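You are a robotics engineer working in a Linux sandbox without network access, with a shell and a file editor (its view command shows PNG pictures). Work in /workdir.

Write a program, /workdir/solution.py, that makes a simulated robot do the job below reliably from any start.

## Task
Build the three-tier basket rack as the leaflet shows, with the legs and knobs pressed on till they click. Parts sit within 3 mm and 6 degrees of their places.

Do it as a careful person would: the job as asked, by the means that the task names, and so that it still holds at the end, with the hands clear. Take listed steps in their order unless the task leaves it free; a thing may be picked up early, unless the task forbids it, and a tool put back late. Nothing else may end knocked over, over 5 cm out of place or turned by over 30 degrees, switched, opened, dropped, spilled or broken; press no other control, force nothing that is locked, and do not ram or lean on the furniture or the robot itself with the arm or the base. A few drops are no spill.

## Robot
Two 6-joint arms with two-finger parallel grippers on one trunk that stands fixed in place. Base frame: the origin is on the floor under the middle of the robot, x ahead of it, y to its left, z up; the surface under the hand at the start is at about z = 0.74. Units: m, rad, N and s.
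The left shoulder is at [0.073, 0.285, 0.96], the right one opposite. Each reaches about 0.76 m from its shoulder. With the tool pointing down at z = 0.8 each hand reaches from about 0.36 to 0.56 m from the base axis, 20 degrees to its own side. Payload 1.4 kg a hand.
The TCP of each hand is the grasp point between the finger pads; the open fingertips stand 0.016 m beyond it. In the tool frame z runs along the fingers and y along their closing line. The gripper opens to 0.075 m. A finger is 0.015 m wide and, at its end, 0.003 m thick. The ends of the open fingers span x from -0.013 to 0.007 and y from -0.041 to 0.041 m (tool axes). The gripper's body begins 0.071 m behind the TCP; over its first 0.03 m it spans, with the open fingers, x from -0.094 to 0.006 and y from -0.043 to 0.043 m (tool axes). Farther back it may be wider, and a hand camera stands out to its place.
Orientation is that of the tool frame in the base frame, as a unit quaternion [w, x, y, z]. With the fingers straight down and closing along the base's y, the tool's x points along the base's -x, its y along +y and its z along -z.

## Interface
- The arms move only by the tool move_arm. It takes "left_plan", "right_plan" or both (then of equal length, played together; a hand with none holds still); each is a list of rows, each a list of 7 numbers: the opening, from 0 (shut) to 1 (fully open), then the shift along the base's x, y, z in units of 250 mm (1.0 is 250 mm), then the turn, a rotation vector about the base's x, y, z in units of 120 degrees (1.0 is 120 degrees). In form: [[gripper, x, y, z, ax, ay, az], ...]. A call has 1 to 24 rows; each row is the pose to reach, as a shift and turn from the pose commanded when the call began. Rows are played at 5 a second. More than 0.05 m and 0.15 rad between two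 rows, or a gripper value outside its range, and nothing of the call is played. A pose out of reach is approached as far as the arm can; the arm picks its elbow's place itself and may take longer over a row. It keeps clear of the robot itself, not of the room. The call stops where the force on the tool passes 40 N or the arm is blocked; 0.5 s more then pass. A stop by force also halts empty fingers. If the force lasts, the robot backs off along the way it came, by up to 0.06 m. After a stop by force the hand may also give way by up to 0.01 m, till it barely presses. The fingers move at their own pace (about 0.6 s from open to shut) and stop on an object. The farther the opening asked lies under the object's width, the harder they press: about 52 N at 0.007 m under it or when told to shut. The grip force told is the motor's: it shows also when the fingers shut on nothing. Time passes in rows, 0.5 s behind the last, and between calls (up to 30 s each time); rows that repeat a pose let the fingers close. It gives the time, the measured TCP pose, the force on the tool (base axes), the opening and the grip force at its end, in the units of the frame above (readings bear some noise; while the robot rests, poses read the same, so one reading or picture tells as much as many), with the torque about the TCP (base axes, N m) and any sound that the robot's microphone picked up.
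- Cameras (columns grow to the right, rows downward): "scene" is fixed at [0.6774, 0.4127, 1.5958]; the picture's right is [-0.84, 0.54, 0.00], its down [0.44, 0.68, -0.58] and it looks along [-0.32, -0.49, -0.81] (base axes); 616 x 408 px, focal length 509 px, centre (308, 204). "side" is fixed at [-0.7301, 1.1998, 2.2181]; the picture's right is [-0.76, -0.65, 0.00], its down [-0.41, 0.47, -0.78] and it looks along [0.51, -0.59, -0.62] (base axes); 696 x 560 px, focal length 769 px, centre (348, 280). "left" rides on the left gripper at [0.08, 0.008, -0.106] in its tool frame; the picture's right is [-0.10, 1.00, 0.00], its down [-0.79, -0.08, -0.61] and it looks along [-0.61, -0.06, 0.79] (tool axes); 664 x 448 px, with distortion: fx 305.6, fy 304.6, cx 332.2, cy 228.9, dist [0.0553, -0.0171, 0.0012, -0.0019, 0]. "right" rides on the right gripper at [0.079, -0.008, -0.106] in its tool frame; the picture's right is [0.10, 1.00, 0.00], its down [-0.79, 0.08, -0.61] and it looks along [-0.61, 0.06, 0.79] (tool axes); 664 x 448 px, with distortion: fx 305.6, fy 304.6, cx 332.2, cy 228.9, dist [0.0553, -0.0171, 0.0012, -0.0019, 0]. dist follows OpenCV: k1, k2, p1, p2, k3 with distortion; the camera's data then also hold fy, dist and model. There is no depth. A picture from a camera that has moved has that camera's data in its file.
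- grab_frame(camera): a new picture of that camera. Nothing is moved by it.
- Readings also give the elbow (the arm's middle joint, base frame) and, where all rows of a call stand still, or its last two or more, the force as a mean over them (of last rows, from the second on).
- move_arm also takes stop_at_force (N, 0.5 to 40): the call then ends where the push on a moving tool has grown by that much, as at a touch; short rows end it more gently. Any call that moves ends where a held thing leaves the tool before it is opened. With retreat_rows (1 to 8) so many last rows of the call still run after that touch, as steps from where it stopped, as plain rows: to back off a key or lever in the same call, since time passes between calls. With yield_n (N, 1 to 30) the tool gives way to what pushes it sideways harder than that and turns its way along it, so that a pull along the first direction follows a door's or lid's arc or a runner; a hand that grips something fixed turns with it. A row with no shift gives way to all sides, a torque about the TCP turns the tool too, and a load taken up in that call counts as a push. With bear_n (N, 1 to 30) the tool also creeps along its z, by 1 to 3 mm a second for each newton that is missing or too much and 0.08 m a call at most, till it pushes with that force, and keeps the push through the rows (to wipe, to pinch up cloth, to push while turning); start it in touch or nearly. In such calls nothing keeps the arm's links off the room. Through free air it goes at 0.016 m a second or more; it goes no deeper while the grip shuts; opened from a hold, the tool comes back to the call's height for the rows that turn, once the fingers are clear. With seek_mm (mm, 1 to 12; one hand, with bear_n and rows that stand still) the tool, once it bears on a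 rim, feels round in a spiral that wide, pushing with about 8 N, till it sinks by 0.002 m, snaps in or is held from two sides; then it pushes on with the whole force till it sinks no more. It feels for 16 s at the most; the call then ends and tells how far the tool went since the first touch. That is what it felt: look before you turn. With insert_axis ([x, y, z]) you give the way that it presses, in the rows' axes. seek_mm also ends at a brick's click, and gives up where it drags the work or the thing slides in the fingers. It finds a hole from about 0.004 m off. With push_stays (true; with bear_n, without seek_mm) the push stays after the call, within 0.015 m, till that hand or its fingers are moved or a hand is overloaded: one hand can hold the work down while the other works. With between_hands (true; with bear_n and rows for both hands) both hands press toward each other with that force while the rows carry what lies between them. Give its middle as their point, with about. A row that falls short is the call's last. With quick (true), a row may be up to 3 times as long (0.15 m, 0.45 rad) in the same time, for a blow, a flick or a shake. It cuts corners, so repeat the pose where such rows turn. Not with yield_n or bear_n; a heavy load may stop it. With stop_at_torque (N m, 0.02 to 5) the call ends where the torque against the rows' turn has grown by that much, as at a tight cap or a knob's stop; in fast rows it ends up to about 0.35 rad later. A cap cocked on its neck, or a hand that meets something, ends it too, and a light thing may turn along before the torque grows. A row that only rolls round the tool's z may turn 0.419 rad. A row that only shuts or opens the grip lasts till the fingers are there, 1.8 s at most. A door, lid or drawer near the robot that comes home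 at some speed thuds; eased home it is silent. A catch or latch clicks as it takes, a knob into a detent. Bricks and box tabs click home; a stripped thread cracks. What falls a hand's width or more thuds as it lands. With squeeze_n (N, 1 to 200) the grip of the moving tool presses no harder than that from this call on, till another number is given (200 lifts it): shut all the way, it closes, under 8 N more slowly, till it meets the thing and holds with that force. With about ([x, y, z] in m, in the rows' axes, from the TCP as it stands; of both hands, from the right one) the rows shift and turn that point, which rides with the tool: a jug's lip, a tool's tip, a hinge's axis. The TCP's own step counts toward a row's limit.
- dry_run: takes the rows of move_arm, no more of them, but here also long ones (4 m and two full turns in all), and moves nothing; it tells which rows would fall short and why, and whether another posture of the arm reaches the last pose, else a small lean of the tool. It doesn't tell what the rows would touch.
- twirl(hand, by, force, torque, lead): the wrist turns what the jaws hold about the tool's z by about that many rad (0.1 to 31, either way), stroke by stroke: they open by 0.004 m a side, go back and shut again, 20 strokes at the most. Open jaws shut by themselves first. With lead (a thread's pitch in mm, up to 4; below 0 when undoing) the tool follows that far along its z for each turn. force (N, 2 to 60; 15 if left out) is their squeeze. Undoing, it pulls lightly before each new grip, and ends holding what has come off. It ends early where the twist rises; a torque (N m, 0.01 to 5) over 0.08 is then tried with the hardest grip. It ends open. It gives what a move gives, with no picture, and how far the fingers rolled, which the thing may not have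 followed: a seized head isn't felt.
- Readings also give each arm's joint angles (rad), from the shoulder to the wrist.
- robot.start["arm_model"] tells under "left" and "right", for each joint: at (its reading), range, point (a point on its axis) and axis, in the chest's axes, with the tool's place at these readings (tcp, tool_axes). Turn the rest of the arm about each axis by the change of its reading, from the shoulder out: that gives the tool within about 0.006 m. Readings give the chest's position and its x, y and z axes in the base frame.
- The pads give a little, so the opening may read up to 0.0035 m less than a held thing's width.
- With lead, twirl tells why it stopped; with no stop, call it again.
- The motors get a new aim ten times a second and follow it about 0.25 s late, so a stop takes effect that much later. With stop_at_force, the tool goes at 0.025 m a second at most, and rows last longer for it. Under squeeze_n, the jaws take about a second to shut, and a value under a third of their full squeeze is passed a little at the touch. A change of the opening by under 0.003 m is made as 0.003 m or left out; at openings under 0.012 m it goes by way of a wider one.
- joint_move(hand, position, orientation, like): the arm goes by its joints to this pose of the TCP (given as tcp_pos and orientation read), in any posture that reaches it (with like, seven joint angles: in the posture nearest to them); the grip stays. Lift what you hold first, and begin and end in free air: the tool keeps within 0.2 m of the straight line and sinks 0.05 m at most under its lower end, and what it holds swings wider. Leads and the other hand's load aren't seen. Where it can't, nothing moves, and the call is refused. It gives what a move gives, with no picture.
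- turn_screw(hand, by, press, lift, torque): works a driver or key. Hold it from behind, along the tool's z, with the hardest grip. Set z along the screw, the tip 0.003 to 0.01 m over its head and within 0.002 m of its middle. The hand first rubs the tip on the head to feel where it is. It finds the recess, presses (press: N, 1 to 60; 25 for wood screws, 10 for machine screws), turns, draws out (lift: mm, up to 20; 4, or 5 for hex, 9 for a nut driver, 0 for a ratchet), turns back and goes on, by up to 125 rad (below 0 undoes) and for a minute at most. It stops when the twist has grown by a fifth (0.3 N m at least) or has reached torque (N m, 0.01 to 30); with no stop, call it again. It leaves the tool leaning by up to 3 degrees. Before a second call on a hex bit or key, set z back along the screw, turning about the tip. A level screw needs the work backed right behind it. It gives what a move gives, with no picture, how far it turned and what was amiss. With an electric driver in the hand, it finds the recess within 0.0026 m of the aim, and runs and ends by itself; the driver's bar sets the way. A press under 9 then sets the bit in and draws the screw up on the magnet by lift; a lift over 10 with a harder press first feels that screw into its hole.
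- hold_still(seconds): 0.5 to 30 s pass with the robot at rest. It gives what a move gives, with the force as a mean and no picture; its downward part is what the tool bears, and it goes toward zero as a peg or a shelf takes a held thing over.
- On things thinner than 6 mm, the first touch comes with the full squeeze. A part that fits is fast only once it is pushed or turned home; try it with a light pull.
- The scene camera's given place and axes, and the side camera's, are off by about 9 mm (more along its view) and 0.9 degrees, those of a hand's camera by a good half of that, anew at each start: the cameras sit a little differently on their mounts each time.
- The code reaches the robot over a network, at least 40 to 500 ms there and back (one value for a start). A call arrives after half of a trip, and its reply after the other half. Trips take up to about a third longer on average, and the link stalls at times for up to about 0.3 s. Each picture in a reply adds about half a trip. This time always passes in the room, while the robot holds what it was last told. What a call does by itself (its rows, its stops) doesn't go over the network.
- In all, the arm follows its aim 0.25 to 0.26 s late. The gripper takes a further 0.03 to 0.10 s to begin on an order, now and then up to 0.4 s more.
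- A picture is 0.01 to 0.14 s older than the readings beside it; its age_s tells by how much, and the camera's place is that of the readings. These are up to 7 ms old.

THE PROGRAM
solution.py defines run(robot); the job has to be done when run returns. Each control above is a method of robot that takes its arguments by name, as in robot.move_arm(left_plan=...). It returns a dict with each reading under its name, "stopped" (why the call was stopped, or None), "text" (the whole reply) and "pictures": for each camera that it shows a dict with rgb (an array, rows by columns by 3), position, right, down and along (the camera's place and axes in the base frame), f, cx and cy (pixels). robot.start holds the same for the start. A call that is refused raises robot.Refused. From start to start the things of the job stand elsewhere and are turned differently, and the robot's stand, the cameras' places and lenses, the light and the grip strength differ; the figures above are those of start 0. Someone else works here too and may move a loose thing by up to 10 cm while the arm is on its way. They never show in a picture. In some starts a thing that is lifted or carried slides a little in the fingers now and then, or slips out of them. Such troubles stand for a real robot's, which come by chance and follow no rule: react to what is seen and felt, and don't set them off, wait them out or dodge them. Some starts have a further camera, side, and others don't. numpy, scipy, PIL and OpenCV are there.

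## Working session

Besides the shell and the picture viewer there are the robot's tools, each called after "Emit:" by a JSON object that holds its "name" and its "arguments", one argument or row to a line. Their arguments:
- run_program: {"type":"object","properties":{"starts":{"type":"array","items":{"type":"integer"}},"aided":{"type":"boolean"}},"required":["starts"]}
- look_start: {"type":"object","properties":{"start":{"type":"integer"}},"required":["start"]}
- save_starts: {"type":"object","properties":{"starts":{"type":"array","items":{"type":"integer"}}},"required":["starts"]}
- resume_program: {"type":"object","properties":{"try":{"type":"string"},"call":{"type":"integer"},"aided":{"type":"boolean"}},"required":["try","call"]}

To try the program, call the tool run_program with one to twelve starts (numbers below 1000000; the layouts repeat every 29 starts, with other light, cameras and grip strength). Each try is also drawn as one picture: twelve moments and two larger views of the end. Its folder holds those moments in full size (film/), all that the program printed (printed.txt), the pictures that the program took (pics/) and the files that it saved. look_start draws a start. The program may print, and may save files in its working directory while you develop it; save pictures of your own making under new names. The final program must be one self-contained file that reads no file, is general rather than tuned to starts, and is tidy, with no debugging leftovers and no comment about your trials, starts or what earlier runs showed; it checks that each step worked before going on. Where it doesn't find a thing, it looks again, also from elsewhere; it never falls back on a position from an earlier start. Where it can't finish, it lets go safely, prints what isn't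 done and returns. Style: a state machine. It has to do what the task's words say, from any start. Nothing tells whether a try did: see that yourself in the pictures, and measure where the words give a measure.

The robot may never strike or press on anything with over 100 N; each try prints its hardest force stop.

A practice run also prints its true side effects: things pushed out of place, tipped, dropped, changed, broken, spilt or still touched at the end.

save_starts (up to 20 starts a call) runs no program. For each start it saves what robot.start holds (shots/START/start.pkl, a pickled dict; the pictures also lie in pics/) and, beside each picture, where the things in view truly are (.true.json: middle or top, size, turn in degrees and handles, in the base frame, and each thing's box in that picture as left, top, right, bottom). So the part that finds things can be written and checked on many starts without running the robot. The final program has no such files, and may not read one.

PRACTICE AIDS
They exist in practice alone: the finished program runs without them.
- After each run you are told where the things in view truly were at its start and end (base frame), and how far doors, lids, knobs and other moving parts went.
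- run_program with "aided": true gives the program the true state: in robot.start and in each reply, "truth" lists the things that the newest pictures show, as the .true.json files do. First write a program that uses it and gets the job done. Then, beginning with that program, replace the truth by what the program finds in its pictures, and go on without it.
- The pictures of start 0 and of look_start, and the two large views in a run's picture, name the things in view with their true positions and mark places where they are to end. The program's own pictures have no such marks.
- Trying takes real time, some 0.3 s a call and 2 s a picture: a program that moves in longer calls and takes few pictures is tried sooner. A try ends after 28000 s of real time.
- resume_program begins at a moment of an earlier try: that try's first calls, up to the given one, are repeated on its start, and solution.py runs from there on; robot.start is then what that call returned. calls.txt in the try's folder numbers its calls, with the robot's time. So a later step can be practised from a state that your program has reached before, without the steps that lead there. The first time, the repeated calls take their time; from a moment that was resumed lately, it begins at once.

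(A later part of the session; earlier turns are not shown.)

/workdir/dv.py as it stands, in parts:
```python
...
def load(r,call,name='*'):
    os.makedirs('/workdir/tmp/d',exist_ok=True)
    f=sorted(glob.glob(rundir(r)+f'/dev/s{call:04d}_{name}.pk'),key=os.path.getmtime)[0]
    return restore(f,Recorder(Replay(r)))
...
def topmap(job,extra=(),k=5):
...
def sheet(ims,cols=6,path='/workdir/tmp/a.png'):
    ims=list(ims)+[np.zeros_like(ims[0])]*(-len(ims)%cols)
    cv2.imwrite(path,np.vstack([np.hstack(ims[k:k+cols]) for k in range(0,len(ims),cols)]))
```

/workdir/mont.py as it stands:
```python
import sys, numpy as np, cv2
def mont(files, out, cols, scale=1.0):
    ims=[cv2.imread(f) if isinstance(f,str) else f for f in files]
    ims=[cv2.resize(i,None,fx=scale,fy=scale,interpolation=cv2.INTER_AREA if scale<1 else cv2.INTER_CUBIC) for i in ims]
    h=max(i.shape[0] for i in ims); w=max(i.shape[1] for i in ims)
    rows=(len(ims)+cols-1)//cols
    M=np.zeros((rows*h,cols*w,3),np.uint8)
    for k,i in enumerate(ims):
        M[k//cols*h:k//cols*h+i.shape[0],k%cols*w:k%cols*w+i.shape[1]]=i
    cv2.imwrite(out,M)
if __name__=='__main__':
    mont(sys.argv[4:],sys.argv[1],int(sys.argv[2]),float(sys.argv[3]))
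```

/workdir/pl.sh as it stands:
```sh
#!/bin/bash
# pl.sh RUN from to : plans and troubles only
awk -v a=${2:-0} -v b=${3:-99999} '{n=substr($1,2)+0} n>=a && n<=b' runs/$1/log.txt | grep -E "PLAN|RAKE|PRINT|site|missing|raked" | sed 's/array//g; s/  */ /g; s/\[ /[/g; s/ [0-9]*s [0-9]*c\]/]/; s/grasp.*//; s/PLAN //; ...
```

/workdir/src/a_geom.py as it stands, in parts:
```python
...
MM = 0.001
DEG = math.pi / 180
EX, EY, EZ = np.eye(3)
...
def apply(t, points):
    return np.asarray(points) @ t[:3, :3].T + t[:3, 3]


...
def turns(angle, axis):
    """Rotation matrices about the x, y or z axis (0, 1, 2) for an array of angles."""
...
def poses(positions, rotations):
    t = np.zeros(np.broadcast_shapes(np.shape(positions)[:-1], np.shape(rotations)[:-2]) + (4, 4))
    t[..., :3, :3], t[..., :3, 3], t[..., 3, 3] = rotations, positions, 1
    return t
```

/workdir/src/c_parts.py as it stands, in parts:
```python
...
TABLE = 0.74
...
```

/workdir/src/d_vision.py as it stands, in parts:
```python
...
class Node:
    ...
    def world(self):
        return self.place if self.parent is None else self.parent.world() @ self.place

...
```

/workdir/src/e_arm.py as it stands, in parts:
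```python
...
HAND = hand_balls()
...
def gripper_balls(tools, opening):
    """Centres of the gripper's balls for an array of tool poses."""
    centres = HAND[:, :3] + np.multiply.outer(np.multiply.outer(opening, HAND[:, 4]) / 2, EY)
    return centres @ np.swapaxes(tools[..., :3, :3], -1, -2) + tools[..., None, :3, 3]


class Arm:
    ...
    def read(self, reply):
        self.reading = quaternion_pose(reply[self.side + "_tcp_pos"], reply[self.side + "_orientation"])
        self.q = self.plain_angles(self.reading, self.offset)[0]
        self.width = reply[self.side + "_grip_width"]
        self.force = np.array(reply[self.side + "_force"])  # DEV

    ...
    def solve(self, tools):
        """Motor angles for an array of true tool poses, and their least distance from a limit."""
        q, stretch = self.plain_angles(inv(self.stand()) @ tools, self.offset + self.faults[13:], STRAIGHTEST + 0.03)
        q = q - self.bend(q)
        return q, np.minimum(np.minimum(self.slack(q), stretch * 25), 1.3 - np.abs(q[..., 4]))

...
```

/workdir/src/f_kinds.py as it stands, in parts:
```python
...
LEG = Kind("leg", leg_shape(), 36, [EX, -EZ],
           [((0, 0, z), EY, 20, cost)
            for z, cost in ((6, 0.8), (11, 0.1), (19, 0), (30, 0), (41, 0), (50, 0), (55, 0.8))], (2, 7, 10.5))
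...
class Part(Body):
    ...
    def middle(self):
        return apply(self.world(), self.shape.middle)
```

View /workdir/tmp/a.png

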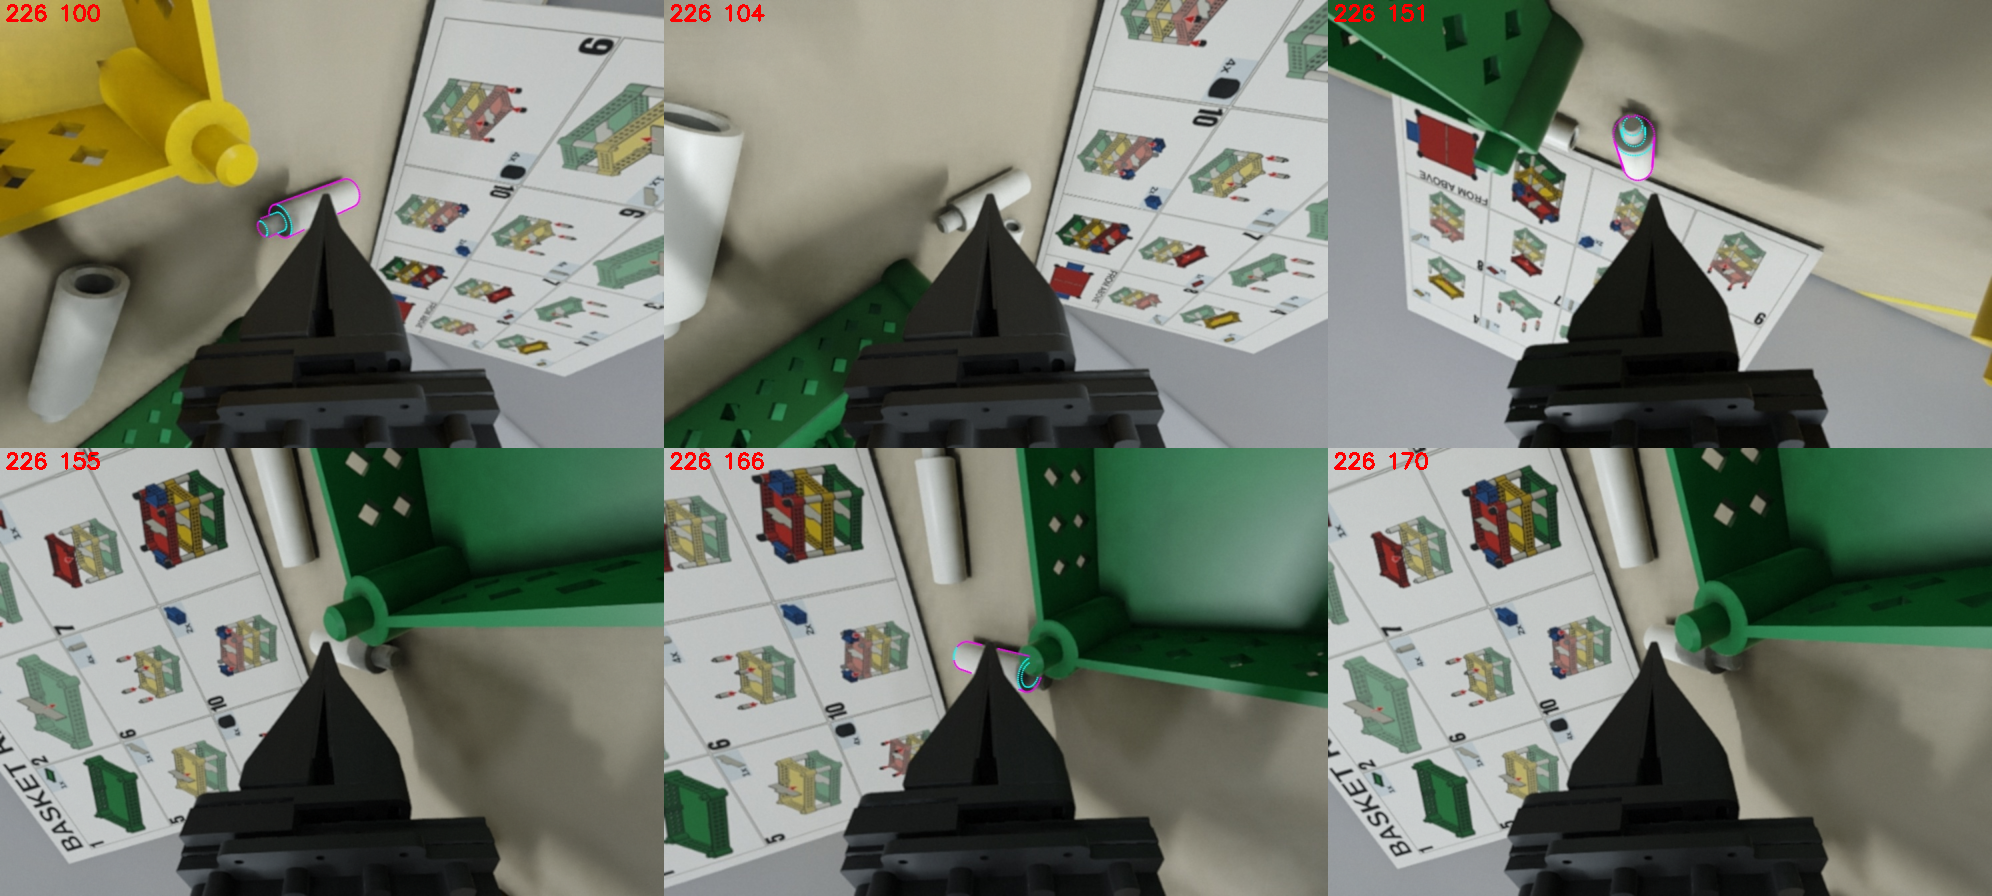

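```bash
cd /workdir; cat > tmp/q.py <<'E'
exec(open('dv.py').read())
ims=[]
for c in (96,147,239,312,320,761):
    job,state=load('037_start226',c,'decide')
    im=topmap(job,k=5); cv2.putText(im,str(c),(5,20),0,.7,(0,0,255),2); ims.append(im)
    for p in job.world.parts:
        if p.kind is LEG and p.middle()[0]>0.66: print(c,p.middle()*1e3,p.world()[:3,2], [round(float(np.linalg.norm((p.middle()-a.foot)[:2])),3) for a in job.world.arms])
print(ims[0].shape, [a.foot for a in job.world.arms])
sheet([cv2.resize(i,None,fx=.7,fy=.7,interpolation=cv2.INTER_AREA) for i in ims],3)
E
python3 tmp/q.py; ./pl.sh 037_start226 0 9999 | tail -3; ls runs | grep -E "start(23|52|81|110|139|168|197|226)$"
```

```text
96 [749.83 -75.15 750.  ] [-0.21 -0.98  0.  ] [0.785, 0.726]
96 [728.51  72.4  750.  ] [-0.96  0.27  0.  ] [0.706, 0.765]
147 [749.83 -75.15 750.  ] [-0.21 -0.98  0.  ] [0.785, 0.726]
147 [726.3   10.47 750.  ] [-0.99  0.13  0.  ] [0.727, 0.735]
239 [759.06 -75.19 750.  ] [-0.2  -0.98  0.  ] [0.794, 0.734]
239 [739.14  28.82 750.  ] [-0.99  0.15  0.  ] [0.732, 0.755]
312 [759.06 -75.19 750.  ] [-0.2  -0.98  0.  ] [0.794, 0.734]
312 [735.29  29.   750.  ] [-0.99  0.15  0.  ] [0.728, 0.751]
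320 [750.97 -77.3  750.  ] [-0.22 -0.98  0.  ] [0.787, 0.726]
320 [757.75  51.55 750.  ] [-0.61  0.79  0.  ] [0.741, 0.781]
(345, 705, 3) [array([0.06, 0.3 , 0.96]), array([ 0.06, -0.3 ,  0.96])]
   searches x2
[826] PRINT there is no way to bring a leg to its place
[827] PRINT Not done: leg, red basket, white divider, black knob, black knob, black knob, black knob, blue cup, blue cup
022_start23
023_start23
024_start52
025_start110
025_start139
025_start23
025_start52
028_start81
032_start168
035_start197
037_start226
```

View /workdir/tmp/a.png

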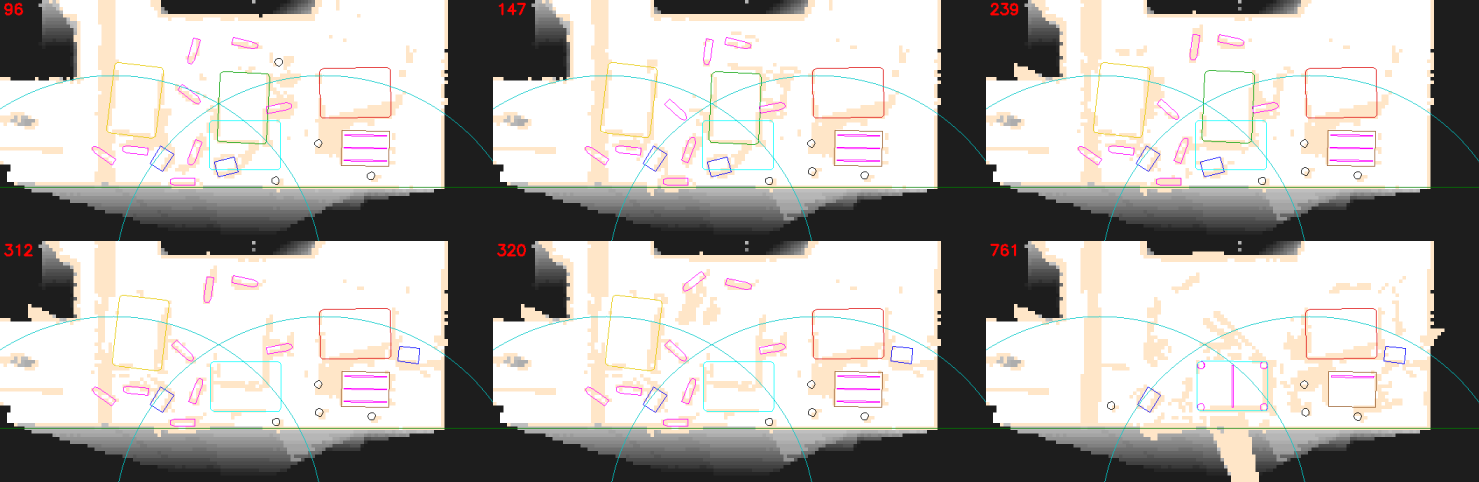

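```bash
cd /workdir; for r in 025_start110 025_start139 028_start81 032_start168; do echo == $r; tail -2 runs/$r/printed.txt | cut -c1-100; ./pl.sh $r 0 420 | grep -E "RAKE leg|at\[(6[6-9][0-9]|7[0-9][0-9]) " | grep -v knob | cut -c1-110; done; echo; grep -h "RAKE" runs/03[2-7]*/log.txt | wc -l; for r in runs/03[2347]*; do n=$(grep -c "PLAN RAKE" $r/log.txt); s=${r##*start}; echo -n "$((s%29)):$n "; done
```

```text
== 025_start110
Not done: green basket, white divider, white leg, white leg, white leg, white leg, yellow basket, wh
calls 208 sim 456.7 cpu 46 real 518
[49] RAKE leg [631 65] l c4.5 at[641 60 758] tilt26 roll-97 pull16 beyond17
[64] RAKE leg [623 66] l c4.6 at[640 59 757] tilt35 roll85 pull16 beyond26
[81] RAKE leg [609 77] r c5.4 at[571 75 758] tilt29 roll-92 pull60 beyond32
[95] RAKE leg [652 48] l c4.2 at[668 42 757] tilt41 roll66 pull35 beyond26
[106] RAKE leg [643 56] l c4.4 at[650 52 759] tilt41 roll-1 pull35 beyond17
[117] RAKE leg [629 61] l c4.7 at[646 54 759] tilt38 roll-1 pull16 beyond26
[129] RAKE leg [618 70] r c6.0 at[583 62 764] tilt38 roll-83 pull60 beyond28
[144] RAKE leg [614 69] r c5.1 at[631 80 755] tilt47 roll-86 pull16 beyond30
[159] RAKE leg [610 64] r c4.8 at[634 80 757] tilt44 roll-95 pull16 beyond38
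[174] RAKE leg [607 62] r c5.0 at[629 77 755] tilt50 roll-86 pull16 beyond37
== 025_start139
Not done: green basket, white divider, white leg, white leg, white leg, white leg, yellow basket, wh
calls 190 sim 479.2 cpu 69 real 536
[57] RAKE leg [619 68] r c6.1 at[592 56 766] tilt35 roll-94 pull60 beyond22
[79] RAKE leg [639 58] l c4.0 at[656 50 757] tilt32 roll-86 pull35 beyond26
[99] RAKE leg [622 69] l c4.8 at[634 64 757] tilt38 roll96 pull16 beyond21
[120] RAKE leg [620 70] l c4.6 at[624 68 758] tilt23 roll-96 pull16 beyond10
[134] RAKE leg [616 72] r c5.0 at[638 87 756] tilt47 roll-96 pull16 beyond36
[152] RAKE leg [651 69] l c3.4 at[669 62 758] tilt32 roll96 pull60 beyond27
== 028_start81
The rack is built.
calls 688 sim 1477.7 cpu 104 real 2250
[78] RAKE leg [633 64] l c3.3 at[651 56 758] tilt29 roll95 pull60 beyond26
[103] RAKE leg [726 72] l c5.2 at[707 105 757] tilt41 roll98 pull60 beyond32
[112] RAKE leg [605 80] l c3.1 at[625 72 758] tilt20 roll-96 pull60 beyond26
[122] RAKE leg [734 60] l c5.2 at[744 57 763] tilt56 roll97 pull35 beyond22
[132] RAKE leg [699 96] l c3.7 at[716 91 757] tilt41 roll96 pull60 beyond27
[154] RAKE leg [664 118] l c3.4 at[686 111 758] tilt32 roll95 pull60 beyond30
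[165] RAKE leg [752 -73] r c5.4 at[762 -70 761] tilt62 roll-87 pull35 beyond22
[178] RAKE leg [735 -76] r c4.2 at[742 -74 756] tilt50 roll-96 pull60 beyond18
[194] RAKE leg [675 -79] r c3.5 at[694 -72 758] tilt35 roll98 pull60 beyond27
[203] RAKE leg [637 -87] r c3.3 at[657 -80 758] tilt26 roll97 pull60 beyond27
== 032_start168
The rack is built.
calls 826 sim 1839.0 cpu 261 real 3094
[44] RAKE leg [635 62] r c4.8 at[649 71 757] tilt47 roll-66 pull35 beyond26
[62] RAKE leg [631 64] l c3.3 at[649 57 758] tilt29 roll95 pull60 beyond26
[102] RAKE leg [729 73] l c5.3 at[709 107 757] tilt47 roll68 pull60 beyond32
[129] RAKE leg [723 30] l c5.6 at[694 9 757] tilt44 roll-100 pull60 beyond32
[141] RAKE leg [728 57] l c5.2 at[702 88 757] tilt44 roll-96 pull60 beyond32
[181] RAKE leg [734 37] l c5.8 at[734 37 763] tilt56 roll-99 pull16 beyond11
[197] RAKE leg [730 41] l c5.4 at[730 41 755] tilt53 roll-98 pull16 beyond11
[209] RAKE leg [721 52] l c4.2 at[725 51 756] tilt50 roll-98 pull60 beyond14
[220] RAKE leg [680 75] l c4.2 at[697 69 757] tilt38 roll-98 pull35 beyond26
[246] RAKE leg [663 83] l c3.5 at[681 77 758] tilt35 roll95 pull60 beyond26
[310] RAKE leg [751 -78] r c5.3 at[761 -75 761] tilt62 roll89 pull35 beyond22
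[330] RAKE leg [735 -76] r c4.2 at[739 -75 756] tilt50 roll98 pull60 beyond14
[338] RAKE leg [700 -78] r c3.7 at[717 -72 757] tilt44 roll-96 pull60 beyond27
[348] RAKE leg [674 -84] r c3.5 at[693 -77 758] tilt35 roll-95 pull60 beyond27
[359] RAKE leg [640 -90] r c3.3 at[660 -83 758] tilt26 roll-95 pull60 beyond27

98
1:1 8:7 9:0 11:6 12:0 14:1 16:8 17:1 18:4 19:0 20:5 23:16 7:0 8:5 9:0 10:0 11:4 12:0 13:1 14:1 15:0 16:2 17:2 18:3 24:4 25:1 26:0 27:0 28:0 0:0 1:1 2:0 3:0 4:0 5:0 6:0 2:0 3:0 4:0 5:1 6:0 7:0 8:4 9:0 10:0 11:5 12:0 23:15 
```

```bash
cd /workdir; cat src/e_arm.py | sed -n 1,218p
```

```text
# ---------------------------------------------------------------- the arms

OPEN = 0.075
# What parts the true tool from the motors' readings: six joint offsets, the sag of two wrist joints, the shift and
# lean of the arm's foot, and the shift of the TCP. These are the values expected before anything has been seen.
FAULT_MEAN = np.array([0, 6, 0, 0, 0, 0, 10, 4.5, 0, 0, 0, 0, -14, 0, 0, 0]) * 1e-3
FAULT_SPREAD = np.array([5, 7, 5, 40, 22, 30, 3, 2, 8, 4, 3, 4, 5, 1, 0.5, 1]) * 1e-3
JOINT_PLAY = np.array([2.2, 0.8, 0.8, 1.2, 1.0, 0.8]) * 1e-3
STIFFNESS = np.array([80.0, 80.0, 80.0, 10.0, 10.0, 10.0])
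FRICTION = np.array([4, 14, 9, 11, 7, 6]) * 1e-3
STRAIGHTEST = 0.11
SAG = np.array([0, 4, -3, 5.5, 0, 0]) * 1e-3


def hand_balls():
    """Balls (x, y, z, radius, side) that fill the gripper; those with a side ride on that finger."""
    balls = []
    for z, step in ((13.2, 3.5), (9, 4.5), (4, 6), (-2, 7), (-10, 8), (-20, 10), (-32, 13), (-46, 17), (-60, 22)):
        back, front, inner, outer = (np.interp(z, FINGER[:, 0], FINGER[:, k]) for k in range(1, 5))
        radius = max((outer - inner) / 2, 1.6) + max(0.0, -z - 15) * 0.06
        for x in np.linspace(back + radius * 0.7, front - radius * 0.7, round((front - back - radius) / step) + 1):
            balls += [(x, side * (inner + radius), z, radius, side) for side in (-1, 1)]
    balls += [(x, y, -84, 23, 0) for x in (-80, -56, -32, -8) for y in (-29, 0, 29)]
    balls += [(-44, 0, z, 42, 0) for z in (-110, -140, -175)]
    balls += [(-80, 0, -112, 25, 0), (82, 0, -110, 28, 0)]
    balls += [(50, 0, -116, 16, 0), (28, 0, -118, 16, 0), (6, 0, -120, 16, 0)]
    return np.array(balls) * [MM, MM, MM, MM, 1]


HAND = hand_balls()
LINK_RADII = np.array([52, 52, 52, 48, 48, 48, 50, 60, 54, 54]) * MM
NO_LOAD = np.zeros((0, 3))


def gripper_balls(tools, opening):
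    """Centres of the gripper's balls for an array of tool poses."""
    centres = HAND[:, :3] + np.multiply.outer(np.multiply.outer(opening, HAND[:, 4]) / 2, EY)
    return centres @ np.swapaxes(tools[..., :3, :3], -1, -2) + tools[..., None, :3, 3]


class Arm:
    """One arm. Its angles are azimuth, three pitches, swing and roll: R = Rz Ry Ry Ry Rx Rz."""

    def __init__(self, side, start):
        self.side = side
        model, real = start["arm_model"][side], [0, 1, 3, 4, 5, 6]
        chest = np.array(start["chest position"])
        point, axis = np.array(model["point"])[real] + chest, unit(np.array(model["axis"], float)[real])
        tool = pose(np.array(model["tcp"]) + chest, Rotation.from_matrix(np.array(model["tool_axes"]).T).as_matrix())
        hub = point[5] + axis[5] * ((point[4] - point[5]) @ axis[5])
        self.foot = np.append(point[0, :2], point[1, 2])
        self.lengths = np.linalg.norm(np.diff([self.foot, point[1], point[2], point[3], hub], axis=0), axis=1)
        self.offset = tool[:3, :3].T @ (tool[:3, 3] - hub)
        self.faults = FAULT_MEAN.copy()
        at = self.plain_angles(tool, self.offset)[0]
        signs = np.sign((self.jacobian(at)[3:].T * axis).sum(1))
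        spans = np.array(model["range"])[real] - np.array(model["at"])[real][:, None]
        self.limits = np.sort(at[:, None] + signs[:, None] * spans, axis=1)
        self.limits[2, 0] = STRAIGHTEST
        self.read(start)
        self.aim = self.q.copy()
        self.opening = self.width
        self.trim, self.sag = np.eye(4), SAG
        self.adrift = False
        self.node = Node(self.tool(self.q))
        self.pinch = Node(np.eye(4), self.node)
        self.mount = self.held = self.grasp = self.other = None
        out = np.sign(self.foot[1])
        self.parking = self.solve(pose((0.29, out * 0.34, 1.07), turns(out * 0.17, 2) @ turns(2.95, 1)))[0]

    def read(self, reply):
        self.reading = quaternion_pose(reply[self.side + "_tcp_pos"], reply[self.side + "_orientation"])
        self.q = self.plain_angles(self.reading, self.offset)[0]
        self.width = reply[self.side + "_grip_width"]
        self.force = np.array(reply[self.side + "_force"])  # DEV

    def plain_frames(self, q, offset):
        """Shoulder, elbow, wrist and hub points, the wrist's axes and the tool's pose, for an array of angles."""
        out = np.stack([np.cos(q[..., 0]), np.sin(q[..., 0]), np.zeros_like(q[..., 0])], -1)
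        points = [self.foot + self.lengths[0] * out]
        pitches = np.cumsum(q[..., 1:4], -1)
        for k in range(3):
            pitch = pitches[..., k, None]
            points.append(points[-1] + self.lengths[k + 1] * (np.sin(pitch) * out + np.cos(pitch) * EZ))
        wrist = turns(q[..., 0], 2) @ turns(pitches[..., 2], 1)
        axes = wrist @ turns(q[..., 4], 0) @ turns(q[..., 5], 2)
        return points, wrist, poses(points[-1] + axes @ offset, axes)

    def plain_angles(self, tools, offset, straightest=0.0):
        """Angles for an array of tool poses, and how far the elbow could still stretch."""
        hub = tools[..., :3, 3] - tools[..., :3, :3] @ offset - self.foot
        azimuth = np.arctan2(hub[..., 1], hub[..., 0])
        m = turns(-azimuth, 2) @ tools[..., :3, :3]
        pitch = np.arctan2(m[..., 0, 2], m[..., 2, 2]) % (2 * math.pi)
        near, upper, fore, link = self.lengths
        x = np.hypot(hub[..., 0], hub[..., 1]) - near - link * np.sin(pitch)
        z = hub[..., 2] - link * np.cos(pitch)
        cos = (x * x + z * z - upper ** 2 - fore ** 2) / (2 * upper * fore)
        elbow = np.arccos(np.clip(cos, -1, math.cos(straightest)))
        shoulder = np.arctan2(x, z) - np.arctan2(fore * np.sin(elbow), upper + fore * np.cos(elbow))
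        return np.stack([azimuth, shoulder, elbow, pitch - shoulder - elbow, -np.arcsin(np.clip(m[..., 1, 2], -1, 1)),
                         np.arctan2(m[..., 1, 0], m[..., 1, 1])], -1), upper + fore - np.hypot(x, z)

    def commanded(self, q):
        return self.plain_frames(q, self.offset)[2]

    def bend(self, q):
        """How far the links stand from what the motors read."""
        pitch = q[..., 1:4].sum(-1)
        bend = np.zeros(q.shape) + self.faults[:6]
        bend[..., 3] += self.faults[6] * np.sin(pitch)
        bend[..., 4] += self.faults[7] * np.sin(q[..., 4]) * np.cos(pitch)
        return bend

    def stand(self):
        lean = rot(np.append(self.faults[11:13], 0))
        return pose(self.foot + self.faults[8:11] - lean @ self.foot, lean)

    def tool(self, q):
        """Where the tool truly is at these motor angles."""
        return self.stand() @ self.plain_frames(q + self.bend(q), self.offset + self.faults[13:])[2]

    def solve(self, tools):
        """Motor angles for an array of true tool poses, and their least distance from a limit."""
        q, stretch = self.plain_angles(inv(self.stand()) @ tools, self.offset + self.faults[13:], STRAIGHTEST + 0.03)
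        q = q - self.bend(q)
        return q, np.minimum(np.minimum(self.slack(q), stretch * 25), 1.3 - np.abs(q[..., 4]))

    def jacobian(self, q, point=None):
        points, wrist, tool = self.plain_frames(q, self.offset)
        axes = np.stack([np.zeros_like(points[0]) + EZ] + [wrist[..., 1]] * 3 + [wrist[..., 0], tool[..., :3, 2]], -2)
        origins = np.stack([np.zeros_like(points[0]) + self.foot] + points + points[-1:], -2)
        levers = (tool[..., :3, 3] if point is None else point)[..., None, :] - origins
        return np.swapaxes(np.concatenate([cross(axes, levers), axes], -1), -1, -2)

    def pushing(self, q, point, force):
        """How far beyond these angles the motors must aim for the arm to push with a force at a point."""
        return force @ self.jacobian(q, point)[..., :3, :] / STIFFNESS

    def friction(self, q):
        """How far beyond a joint its motor must aim before it moves; the shoulder's grows with the reach."""
        reach = np.linalg.norm((self.plain_frames(q, self.offset)[0][3] - self.foot)[:2])
        return FRICTION + [0, 0.03 * (reach - 0.33), 0, 0, 0, 0]

    def slack(self, q):
        return np.minimum(q - self.limits[:, 0], self.limits[:, 1] - q).min(-1)

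    def balls(self, q, opening, load=NO_LOAD):
        """Centres and radii of the balls that fill the arm and its load (in tool axes) for an array of angles."""
        (shoulder, elbow, wrist, hub), axes, tool = self.plain_frames(q + self.bend(q), self.offset + self.faults[13:])
        links = [hub - 0.05 * axes[..., 0], wrist - 0.025 * axes[..., 0]]
        links += [wrist + (elbow - wrist) * f for f in (0, 0.2, 0.4, 0.6, 0.8, 1)]
        links += [elbow + (shoulder - elbow) * f for f in (0.25, 0.5)]
        carried = load @ np.swapaxes(tool[..., :3, :3], -1, -2) + tool[..., None, :3, 3]
        centres = np.concatenate([gripper_balls(tool, opening), np.stack(links, -2), carried], -2)
        return apply(self.stand(), centres), np.concatenate([HAND[:, 3], LINK_RADII, np.zeros(len(load))])

    def load(self):
        return apply(self.pinch.place @ self.held.place, self.held.kind.skin) if self.held else NO_LOAD

    def update(self):
        self.node.place = self.trim @ self.tool(self.q)

    def angles(self, tool):
        """Motor angles for a tool pose near the place that the camera last looked at."""
        return self.solve(inv(self.trim) @ tool)[0]

    def fingers(self):
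        return [Body(FINGERS[side], "black", pose(side * self.width / 2 * EY), self.node) for side in (-1, 1)]

    def gripper(self):
        return self.fingers() + [Body(PALM, "black", np.eye(4), self.node)]


def reach_to(points, arms):
    """How far, seen from above, each point lies from the nearest of these arms' feet."""
    return np.min([np.linalg.norm(points[..., :2] - arm.foot[:2], axis=-1) for arm in arms], 0)


def calibrate(arms, sightings):
    """Fit the arms' faults to sightings (arm, angles, thing, its pose in the tool's axes, covariance there) of things
    that stand still on the bench. Returns the things' poses."""
    things = list(dict.fromkeys(s[2] for s in sightings))
    size = len(FAULT_MEAN)
    x = np.concatenate([arm.faults for arm in arms] + [np.zeros(3 * len(things))])
    roots = []
    for arm, q, thing, seen, covariance in sightings:
        world = arm.tool(q) @ seen
        k = size * len(arms) + 3 * things.index(thing)
        x[k:k + 3] = world[0, 3], world[1, 3], yaw_of(world)
        turn = np.kron(np.eye(2), arm.tool(q)[:3, :3])
        play = arm.jacobian(q, world[:3, 3]) * JOINT_PLAY
        floor = np.diag([0.3 * MM] * 3 + [0.1 * DEG] * 3) ** 2
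        roots.append(np.linalg.inv(np.linalg.cholesky(3 * turn @ covariance @ turn.T + play @ play.T + floor)))

    def errors(x):
        for k, arm in enumerate(arms):
            arm.faults = x[size * k:size * (k + 1)]
        flats = x[size * len(arms):].reshape(-1, 3)
        places = {thing: flat_pose(f[0], f[1], TABLE, f[2]) for thing, f in zip(things, flats)}
        misses = [gap(arm.tool(q) @ seen, places[thing]) for arm, q, thing, seen, _ in sightings]
        for miss in misses:
            miss[5] = wrap(miss[5], math.pi)
        misses = [root @ miss for root, miss in zip(roots, misses)]
        return np.concatenate(misses + [(arm.faults - FAULT_MEAN) / FAULT_SPREAD for arm in arms]), places

    slopes = None
    for k, scale in enumerate((1e3, 30, 15, 8, 5, 4, 4)):
        e = errors(x)[0]
        if k in (0, 2):
            slopes = np.array([(errors(x + 1e-6 * d)[0] - e) / 1e-6 for d in np.eye(len(x))]).T
        weights = np.ones(len(e))
        n = 6 * len(sightings)
        weights[:n] = np.repeat(1 / (1 + (e[:n].reshape(-1, 6) ** 2).sum(1) / scale ** 2), 6)
        x = x - np.linalg.solve(slopes.T @ (slopes * weights[:, None]), slopes.T @ (weights * e))
    return errors(x)[1]
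```

```bash
cd /workdir; cat src/f_kinds.py; cat src/j_rig.py | sed -n 1,246p; grep -n "FINGER" -A8 src/c_parts.py | head -40; grep -n "leg" -i -A6 src/c_parts.py | head -40
```

```text
# ---------------------------------------------------------------- what can be done with each kind of part

class Grasp:
    """A pinch: the tool's pose in the part's axes, the width between the pads, and how much it is disliked."""

    def __init__(self, tool, width, cost):
        self.tool, self.width, self.cost = tool, width, cost
        self.opening = min(width + 16 * MM, OPEN) * (width > 0)


class Kind:
    """A kind of part. It looks the same after `fold` turns about its z; `downs` are the sides that it can rest on;
    `pinches` are (point, closing direction, width, cost) in mm, the point being where the pads' middles go."""

    def __init__(self, name, shape, fold, downs, pinches=(), depths=(3,)):
        self.name, self.shape, self.fold = name, shape, fold
        self.spins = poses(np.zeros(3), turns(np.arange(fold) * 2 * math.pi / fold, 2))
        self.rests = [self.resting(turn_onto(unit(np.array(down, float) + [1e-9, 0, 0]), -EZ)) for down in downs]
        self.skin = self.thinned(shape.edges(np.array([1.0, 0.5, 0.2]))[0], shape.radius / 9)
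        self.grasps = [grasp for pinch in pinches for grasp in self.around(*pinch, depths)]
        self.tools = np.array([grasp.tool for grasp in self.grasps]).reshape(-1, 4, 4)
        self.costs = np.array([grasp.cost for grasp in self.grasps])

    def resting(self, axes):
        """The pose with these axes that touches the floor z = 0, its middle over the origin."""
        return pose(-(axes @ self.shape.middle) * [1, 1, 0] - (self.shape.corners @ axes[2]).min() * EZ, axes)

    @staticmethod
    def thinned(points, spacing):
        return points[np.unique((points / spacing).round(), axis=0, return_index=True)[1]]

    def around(self, point, closing, width, cost, depths):
        """The grasps of one pinch from all the directions in which the open hand is clear of the part."""
        grasps = []
        for flip in (1,) if self.fold > 2 else (1, -1):
            y = flip * np.array(closing, float)
            for angle in np.arange(0, 360, 9) * DEG:
                z = rot(y * angle) @ -EZ if abs(y[2]) < 0.5 else rot(y * angle) @ EX
                axes = np.stack([cross(y, z), y, z], 1)
                for depth in depths:
                    tool = pose((point - axes @ [-2.0, 0, depth]) * MM, axes)
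                    grasp = Grasp(tool, width * MM, cost + 0.03 * max(depth, 0))
                    tools = np.array([tool, tool @ pose(-0.012 * EZ), tool, tool])
                    openings = [grasp.opening, grasp.opening, grasp.width + 8 * MM, grasp.width + 3 * MM]
                    balls = gripper_balls(tools, np.array(openings))
                    room = self.shape.distance(balls.reshape(-1, 3)).reshape(4, -1) - HAND[:, 3]
                    if (room[:3].min() > 2.5 * MM and room[3].min() > 0.5 * MM
                            and room[0, HAND[:, 2] < -0.025].min() > 6 * MM):
                        grasps.append(grasp)
        return grasps

    def firm(self, grasp):
        """Whether enough of both pads bears on the part."""
        pad = np.array([(x, 0, z) for x in range(-14, 6, 2) for z in range(-12, 12, 2) if x > z - 17]) * MM
        pads = [apply(grasp.tool, pad + side * (grasp.width / 2 - MM) * EY) for side in (-1, 1)]
        return all((self.shape.distance(points) < 0).sum() >= 12 for points in pads)

    def level(self, place, like):
        """The pose, shifted and turned in the plane from like, that is nearest to place."""
        turn = rot(EZ * yaw_of(place @ inv(like)))
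        shift = (apply(place, self.shape.middle) - apply(like, self.shape.middle)) * [1, 1, 0]
        middle = apply(like, self.shape.middle)
        return pose(middle + shift - turn @ middle, turn) @ like

    def tipped(self, place):
        """Whether a pose is of any but the usual rest."""
        return abs(place[2, 2] - self.rests[0][2, 2]) > 0.1

    def alike(self, place, like):
        """Whether a fit that starts from either of two resting poses would end the same."""
        if self is LEG:
            return abs(place[:3, 2] @ like[:3, 2]) > 0.9
        way = gap(self.nearest_spin(place, like), like)
        return abs(way[2]) < MM and np.linalg.norm(way[3:]) < 0.45

    def nearest_spin(self, place, like):
        """The pose that looks the same as place and is turned least from like."""
        if self.fold > 2:
            return pose(place[:3, 3], turn_onto(like[:3, 2], place[:3, 2]) @ like[:3, :3])
        options = place @ self.spins
        return options[(options[:, :3, :3] * like[:3, :3]).sum((1, 2)).argmax()]


BASKET = Kind("basket", basket_shape(), 2, [-EZ, EZ],
              [((93, y, 30), EX, 3, 0.2 + abs(y) / 60) for y in (-30, 0, 30)]
              + [((x, 63, 30), EY, 3, abs(x) / 100) for x in (-58, -32, 32, 58)])
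DIVIDER = Kind("divider", divider_shape(), 2, [EY],
               [((0, 0, 34), EY, 3, 0), ((0, 0, 12), EY, 3, 0.5), ((0, 0, 23), EZ, 46, 1)]
               + [((42, 0, 17), EZ, 34, 1), ((42, 0, 23), EY, 3, 1), ((42, 0, 31), EY, 3, 1)], (3, 10.5))
LEG = Kind("leg", leg_shape(), 36, [EX, -EZ],
           [((0, 0, z), EY, 20, cost)
            for z, cost in ((6, 0.8), (11, 0.1), (19, 0), (30, 0), (41, 0), (50, 0), (55, 0.8))], (2, 7, 10.5))
KNOB = Kind("knob", knob_shape(), 36, [-EZ, EX, EZ], [((0, 0, z), EY, 21.6, 0) for z in (6, 10, 13)], (2, 6.5, 9.5))
CUP = Kind("cup", cup_shape(), 1, [-EZ, EX, -EX, -EY, (0, 26, -7), (0, -8, 33)],
           [((0, -2, 25), EX, 58, 0), ((0, -16.5, 26), EY, 3, 0.1), ((0, -2, 11), EX, 58, 0.3),
            ((0, 0, 12), EY, 36, 0.3)]
           + [((0, y, 30), EX, 58, 0.6) for y in (-10, 10)] + [((x, 3.55, 31), EY, 43.1, 0.6) for x in (-20, 0, 20)])
HOLDER = Kind("holder", holder_shape(), 2, [-EZ])
POSTS = np.array([(x, y, 41.5) for x in (-90, 90) for y in (-60, 60)]) * MM
POCKETS = np.array([(0, y, 8) for y in (-36, 0, 36)]) * MM
FLOOR = 5.9 * MM
TIERS = ("green", "yellow", "red")
KIT = {**{(BASKET, colour): 1 for colour in TIERS},
       (HOLDER, "wood"): 1, (CUP, "blue"): 2, (DIVIDER, "white"): 3, (LEG, "white"): 8, (KNOB, "black"): 4}


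class Part(Body):
    """A thing of the kit that has been found."""

    def __init__(self, kind, colour, place, parent=None):
        super().__init__(kind.shape, colour, place, parent)
        self.kind = kind
        self.built = False
        self.score = self.credits = 0.0
        self.moves = 0
        self.distance = 1.0
        self.contents = [Part(DIVIDER, "white", pose(pocket), self) for pocket in POCKETS if kind is HOLDER]

    def credit(self, score):
        self.credits += max(score - 0.7, 0)

    def trust(self):
        """How sure it is that the part is there, from all the pictures that bore it out."""
        return 9.0 if self.built else self.parent.trust() if isinstance(self.parent, Part) else self.credits

    def middle(self):
        return apply(self.world(), self.shape.middle)


# ---------------------------------------------------------------- talking to the robot

SHAKE = np.array([9, 25, -22, 24, 16, 14]) * 1e-3
ROW_UNITS = np.array([0.25] * 3 + [120 * DEG] * 3)


class Trouble(Exception):
    """A step didn't go as planned."""

    def __init__(self, text, arm=None, thing=None):
        super().__init__(text)
        self.arm, self.thing = arm, thing


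class Lost(Trouble):
    """The rack isn't where it was."""


class Stopped(Trouble):
    """A move ended early."""


class Slipped(Trouble):
    """A part has left the fingers."""


class Rig:
    """The two arms and the cameras. The joints are springs with friction, so the motors are told to aim beyond where
    a joint should go, and are shaken to rest where it must be exact."""

    def __init__(self, robot):
        self.robot = robot
        self.arms = [Arm(side, robot.start) for side in ("left", "right")]
        self.cameras = {}
        self.tables = {}
        self.clicks = 0
        for arm, other in zip(self.arms, self.arms[::-1]):
            arm.other = other
            picture = robot.start["pictures"][arm.side]
            view = View(picture, inv(arm.reading) @ camera_pose(picture), arm.node)
            Fit([view], {view: [4.5 * MM] * 3 + [0.006] * 3}, arm.fingers(), reach=30)
            arm.mount = view.place

    def play(self, arm, aims, opening=None):
        """Have the motors aim at these angles, one after the other. With the elbow nearly straight, the joints' own
        friction reads as a great force, so a stop there is believed only when it comes again and again."""
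        arm.opening, stops = min(arm.opening if opening is None else opening, OPEN), 0
        rows = self.rows(arm, np.clip(aims, arm.limits[:, 0] + 0.015, arm.limits[:, 1] - 0.015))
        while rows:
            start = arm.commanded(arm.aim)
            steps = [gap(tool, start) for tool in arm.commanded(np.array(rows[:24]))]
            steps = list(itertools.takewhile(lambda step: np.linalg.norm(step[3:]) < 2.0, steps))
            plan = [[float(arm.opening / OPEN)] + (step / ROW_UNITS).tolist() for step in steps]
            try:
                reply = self.robot.move_arm(**{arm.side + "_plan": plan})
            except self.robot.Refused as refusal:
                raise Trouble(f"a move was refused: {refusal}")
            short = re.search(r"(?:stopped in row|out of reach)\D*(\d+)", reply["text"])
            played = min(max(int(short[1]), 1), len(plan)) if short else len(plan)
            arm.aim, rows = rows[played - 1], rows[played - bool(reply["stopped"]):]
            self.hear(reply)
            if reply["stopped"] or short:
                arm.aim, arm.adrift = arm.q, True
                rows = self.rows(arm, rows)
            self.feel()
            stops += bool(reply["stopped"])
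            if reply["stopped"] and (arm.q[2] > 0.45 or stops > 2):
                raise Stopped(f"the {arm.side} arm was stopped: {reply['stopped']}")

    @staticmethod
    def rows(arm, aims):
        """These aims, with more between them wherever a step would be too long for a row."""
        rows, ahead = [arm.aim], list(aims)[::-1]
        while ahead:
            step = gap(arm.commanded(ahead[-1]), arm.commanded(rows[-1]))
            if np.linalg.norm(step[:3]) < 0.048 and np.linalg.norm(step[3:]) < 0.145:
                rows.append(ahead.pop())
            else:
                ahead.append((rows[-1] + ahead[-1]) / 2)
        return rows[1:]

    def feel(self):
        """Check that each hand still has what it took."""
        for arm in self.arms:
            if arm.held and arm.width < 0.4 * arm.grasp.width:
                part, arm.held, arm.sag = arm.held, None, SAG
                raise Slipped(f"the {part.kind.name} has slipped out of the {arm.side} hand", arm, part)

    def hear(self, reply):
        for arm in self.arms:
            arm.read(reply)
            arm.update()
        self.clicks += sum(str(reply.get("heard")).count(sound) for sound in ("click", "snap"))

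    @staticmethod
    def paced(arm, corners):
        """Angles along a path of corners, as far apart as the rows may be, with a soft start and end."""
        path = [corners[0]]
        for a, b in zip(corners, corners[1:]):
            tools = arm.commanded(np.linspace(a, b, 7))
            steps = np.array([gap(*pair) for pair in zip(tools, tools[1:])])
            rows = 6 * (np.linalg.norm(steps.reshape(-1, 2, 3), axis=2) / [0.04, 0.13]).max()
            path += list(np.linspace(a, b, int(rows) + 2)[1:])
        if length_of(path[-2:]) > 0.035:
            path.insert(-1, 0.3 * path[-2] + 0.7 * path[-1])
        if length_of(path[:2]) > 0.035 and arm.held:
            path.insert(1, 0.7 * path[0] + 0.3 * path[1])

    def draw(self, arm, path, shake):
        """Draw the joints along a path against their friction; with shake, end by shaking them to rest."""
        aims, lead = [], np.zeros(6)
        for q, step in zip(path[1:], np.diff(path, axis=0)):
            way = np.clip(step / 0.003, -1, 1)
            lead = way + (1 - np.abs(way)) * lead
            aims.append(q + lead * arm.friction(q))
        swing = SHAKE + arm.friction(path[-1]) - FRICTION
        aims += [path[-1] + swing * size * (-1) ** k for k, size in enumerate(np.arange(shake, 0.01, -0.125))]
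        self.play(arm, np.array(aims + [path[-1]] * (shake > 0)) - arm.sag)

    def move(self, arm, corners, shake=0.0):
        """Go along a path of corners. If the arm is stopped, it goes back a little along the way it came."""
        path = self.paced(arm, [arm.q] + list(corners))
        try:
            self.draw(arm, path, shake)
        except Stopped:
            reached = np.linalg.norm((path - arm.q) * LEVERS, axis=1).argmin()
            way = [q for q in path[:reached + 1][::-1] if length_of([q, arm.q]) < 0.15]
            self.draw(arm, self.paced(arm, [arm.q] + way + [arm.q] * (not way)), 0.5)
            raise
        if shake >= 1:  # DEV
            log("  sag", (arm.q - arm.aim) * 1e3, "miss", arm.jacobian(arm.q)[:3] @ (arm.q - path[-1]) * 1e3)

    def steady(self, arm, q):
        """After a stop the motors' aim is known only roughly. Learn it from where the arm rests when it has been
        shaken; that is exact only with a bent elbow and a light load."""
        for _ in range(3):
            self.move(arm, [q], shake=1.0)
            if size_of(gap(arm.commanded(arm.q - arm.sag), arm.commanded(arm.aim))) < 3 * MM:
                arm.adrift = arm.q[2] < 0.5 or bool(arm.held and arm.held.kind is BASKET)
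                return
            arm.aim = arm.q - arm.sag

    def push(self, arm, q, point, force, shake=0.0):
        """From these angles, push with a force at a point of the held part and ease off."""
        lean = arm.pushing(q, point, force)
        shares = [(0.3, 0), (0.65, 0), (1, 1), (1, -1), (1, 0.7), (1, -0.4), (0.5, 0), (0.2, 0), (0.04, 0), (0.04, 0)]
        self.play(arm, [q - arm.sag + lean * share + SHAKE * shake * size for share, size in shares])

    def grip(self, arm, opening):
        self.play(arm, [arm.aim] * 2, opening)

    def picture(self, camera):
        return self.robot.grab_frame(camera=camera)["pictures"][camera]

    def toned(self, view, camera):
        colour = view.table_colour()
        if colour is not None:
            self.tables[camera] = colour.astype(np.float32)
        view.table = self.tables.get(camera, view.table)
        return view

    def look(self, arm):
        """A picture from a hand's camera, with the arms left out, but for fingers that hold something out to it."""
        view, held = View(self.picture(arm.side), arm.mount, arm.node), arm.other.held
        centres, radii = arm.other.balls(arm.other.q, arm.other.width)
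        covering = radii > 0.02
        view.cover_balls(centres[covering], radii[covering])
        if held:
            view.open[cv2.dilate(view.silhouette(held.shape, held.world()), disc(12)) > 0] = 1
            eye = view.world()[:3, 3]
            covering &= np.linalg.norm(centres - eye, axis=1) < np.linalg.norm(held.middle() - eye)
            view.cover_balls(centres[covering], radii[covering])
        view.cover(arm.gripper() + ([] if held else arm.other.gripper()), 2)
        return self.toned(view, arm.side)

    def overlook(self, camera):
        """A picture from a fixed camera, with the arms left out."""
        picture = self.picture(camera)
        view = View(picture, self.cameras.setdefault(camera, camera_pose(picture)))
        for arm in self.arms:
            centres, radii = arm.balls(arm.q, arm.width)
            view.cover_balls(centres, radii + 0.015)
        return self.toned(view, camera)


class Mover:
    """Moves an arm through free air, with the other one out of its way."""

    def __init__(self, rig, planner):
        self.rig, self.planner = rig, planner

    def reach(self, arm, q, opening=None, skip=(), shake=0.0):
        """Go to these angles by any free way, and say whether there was one."""
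        if not arm.other.held and q is not arm.parking:
            self.park(arm.other)
        if opening is not None and abs(opening - arm.opening) > MM:
            self.spread(arm, opening)
        corners = self.planner.route(arm, q, arm.width, skip)
        if corners:
            self.rig.move(arm, corners[1:], shake)
            if arm.adrift and shake > 0.7:
                self.rig.steady(arm, q)
        return bool(corners)

    def travel(self, arm, q, opening=None, skip=(), shake=0.0):
        if not self.reach(arm, q, opening, skip, shake):
            raise Trouble(f"the {arm.side} arm finds no free way")

    def spread(self, arm, opening):
        """Set the empty fingers to an opening, where nothing lies between or beside them."""
        before = arm.opening
        if (q := self.planner.clearing(arm, opening)) is not arm.q:
            log("  clearing", (arm.tool(q) - arm.tool(arm.q))[:3, 3] * 1e3)
            self.travel(arm, q)
        self.rig.grip(arm, opening)
        if arm.width > opening + 8 * MM:
            self.rig.grip(arm, before)
            self.travel(arm, self.planner.lifted(arm, arm.q, 0.05))
            self.rig.grip(arm, opening)

    def park(self, arm):
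        if length_of([arm.q, arm.parking]) > 0.08:
            self.travel(arm, arm.parking)

    def glide(self, arm, *tools, shake=0.0, step=10 * MM):
        """Take the tool in straight lines through poses nearby."""
        path = []
        for start, end in zip((arm.node.place,) + tools, tools):
            way = gap(end, start)
            count = int(np.linalg.norm(way * [1, 1, 1, 0.1, 0.1, 0.1]) / step) + 1
            path += [arm.angles(nudge(start, way * (k + 1) / count)) for k in range(count)]
        self.rig.move(arm, path, shake)

    def home_in(self, arm, tool):
        """Aim on by as much as friction keeps the tool off a pose, and return how far off it still is."""
        q = arm.angles(tool)
        for attempt in range(4):
            miss = np.linalg.norm(gap(arm.node.place, tool)[:3])
            if attempt < 3 and 3.5 * MM < miss < 14 * MM:
                lead = np.clip(arm.aim + arm.sag - arm.q, -2 * arm.friction(q), 2 * arm.friction(q))
                self.rig.play(arm, [q + lead - arm.sag] * 2)
                log("  homed", gap(arm.node.place, tool) * S6)
        return miss
104:FINGER = np.array([(-62, -78.0, 7.7, 4.1, 26.2), (-50, -65.0, 7.56, 2.9, 21.28), (-40, -54.0, 7.45, 1.95, 17.18),
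105-                   (-30, -43.25, 7.34, 1.0, 13.09), (-20, -32.65, 7.23, 0, 8.99), (-13, -28.15, 7.15, 0, 6.24),
106-                   (-5, -23.05, 7.07, 0, 4.84), (3, -17.75, 6.98, 0, 3.5), (10, -11.35, 6.9, 0, 2.31),
107-                   (13.6, -8.2, 6.75, 0, 1.7)])
108-
109-
110-def finger_shape(side):
111-    s = Shape(1.0)
112-    cuts = [[(x, side * y, z) for x, y in ((back, inner), (back, outer), (front, outer), (front, inner))]
113:            for z, back, front, inner, outer in FINGER]
114-    for k, (near, far) in enumerate(zip(cuts, cuts[1:])):
115-        s.prism(near, far, edges=False)
116-        if 0 < k < 8:
117-            s.line(near[2], far[2])
118-        if k > 3:
119-            s.line(near[0], far[0])
120-    s.line(cuts[-1][2], cuts[-1][3])
121-    return s.finish()
--
140:FINGERS = {side: finger_shape(side) for side in (-1, 1)}
141-PALM = palm_shape()
142-TRUNK = trunk_shape()
42:def leg_shape(radius=10.0, body=59.7, stud=5.5, top=71.7, bevel=1.2):
43-    s = Shape(1.5)
44-    s.cylinder(0, 0, (0, body), radius)
45-    s.cylinder(0, 0, (body, top - bevel), stud, (True, False))
46-    s.circle(0, 0, 0, 7.2)
47-    s.cylinder(0, 0, (top - bevel, top), stud - bevel, (False, True))
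48-    return s.finish()
```

```bash
cd /workdir; cat > tmp/q.py <<'E'
exec(open('dv.py').read())
job,state=load('037_start226',96,'decide')
arm=job.world.arms[0]
print(arm.limits/DEG)
R=np.random.default_rng(0); n=400000
# fingertip pad point (0,0,11) at height h; radial distance d
tilt,swing,roll=R.uniform([25,-50,-115],[70,50,115],(n,3)).T*DEG
d=R.uniform(.64,.75,n); h=R.uniform(.008,.017,n)
axes=turns(math.pi-tilt,1)@turns(swing,0)@turns(roll,2)
tip=np.stack([arm.foot[0]+d,arm.foot[1]+0*d,TABLE+h],1)
tools=poses(tip-axes@np.array([0,0,.011]),axes)
q,slack=arm.solve(tools)
ok=slack>0.04
tools,axes,d,h,tilt,swing,roll,slack=[a[ok] for a in (tools,axes,d,h,tilt,swing,roll,slack)]
for opening in (0.026,0.036):
    b=gripper_balls(tools,opening)[...,2]-HAND[:,3]-TABLE
    good=(b[:,HAND[:,2]>-.025].min(1)>.002)&(b[:,HAND[:,2]<-.025].min(1)>.006)
    y=axes[:,:,1]; ang=np.degrees(np.arcsin(np.abs(y[:,0])/np.linalg.norm(y[:,:2],axis=1))); slope=np.degrees(np.arcsin(np.abs(y[:,2])))
    for amax in (5,15,25,35,50):
        g=good&(ang<amax)&(slope<25)
        k=np.flatnonzero(g)[d[g].argmax()]
        print(opening,amax,f'd {d[k]:.3f} h {h[k]*1e3:.0f} tilt {tilt[k]/DEG:.0f} swing {swing[k]/DEG:.0f} roll {roll[k]/DEG:.0f} slope {slope[k]:.0f} ang {ang[k]:.0f} zz {axes[k,2,2]:.2f}')
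leg=[p for p in job.world.parts if p.kind is LEG and abs(p.middle()[1]-.072)<.01 and p.middle()[0]>.7][0]
for z in (0,30,59.7,71.7):
    p=apply(leg.world(),z*MM*EZ); print(z,p,[round(float(np.linalg.norm((p-a.foot)[:2])),3) for a in job.world.arms])
E
python3 tmp/q.py
```

```text
[[-173.01  147.99]
 [ -87.99  118.01]
 [   6.3   161.23]
 [ -74.23  101.77]
 [ -88.     88.  ]
 [-118.01  117.99]]
0.026 5 d 0.684 h 15 tilt 50 swing 13 roll -20 slope 23 ang 4 zz -0.62
0.026 15 d 0.690 h 16 tilt 51 swing -4 roll 25 slope 21 ang 14 zz -0.63
0.026 25 d 0.697 h 16 tilt 50 swing -2 roll -34 slope 24 ang 25 zz -0.64
0.026 35 d 0.703 h 17 tilt 51 swing 9 roll 40 slope 25 ang 33 zz -0.62
0.026 50 d 0.703 h 17 tilt 51 swing 9 roll 40 slope 25 ang 33 zz -0.62
0.036 5 d 0.684 h 16 tilt 48 swing 5 roll 2 slope 2 ang 5 zz -0.66
0.036 15 d 0.690 h 17 tilt 50 swing 0 roll 20 slope 15 ang 14 zz -0.65
0.036 25 d 0.690 h 17 tilt 50 swing 0 roll 20 slope 15 ang 14 zz -0.65
0.036 35 d 0.698 h 16 tilt 50 swing 11 roll 35 slope 20 ang 31 zz -0.64
0.036 50 d 0.698 h 16 tilt 50 swing 11 roll 35 slope 20 ang 31 zz -0.64
0 [0.76 0.06 0.75] [0.742, 0.791]
30 [0.73 0.07 0.75] [0.712, 0.77]
59.7 [0.71 0.08 0.75] [0.683, 0.749]
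71.7 [0.69 0.08 0.75] [0.671, 0.74]
```

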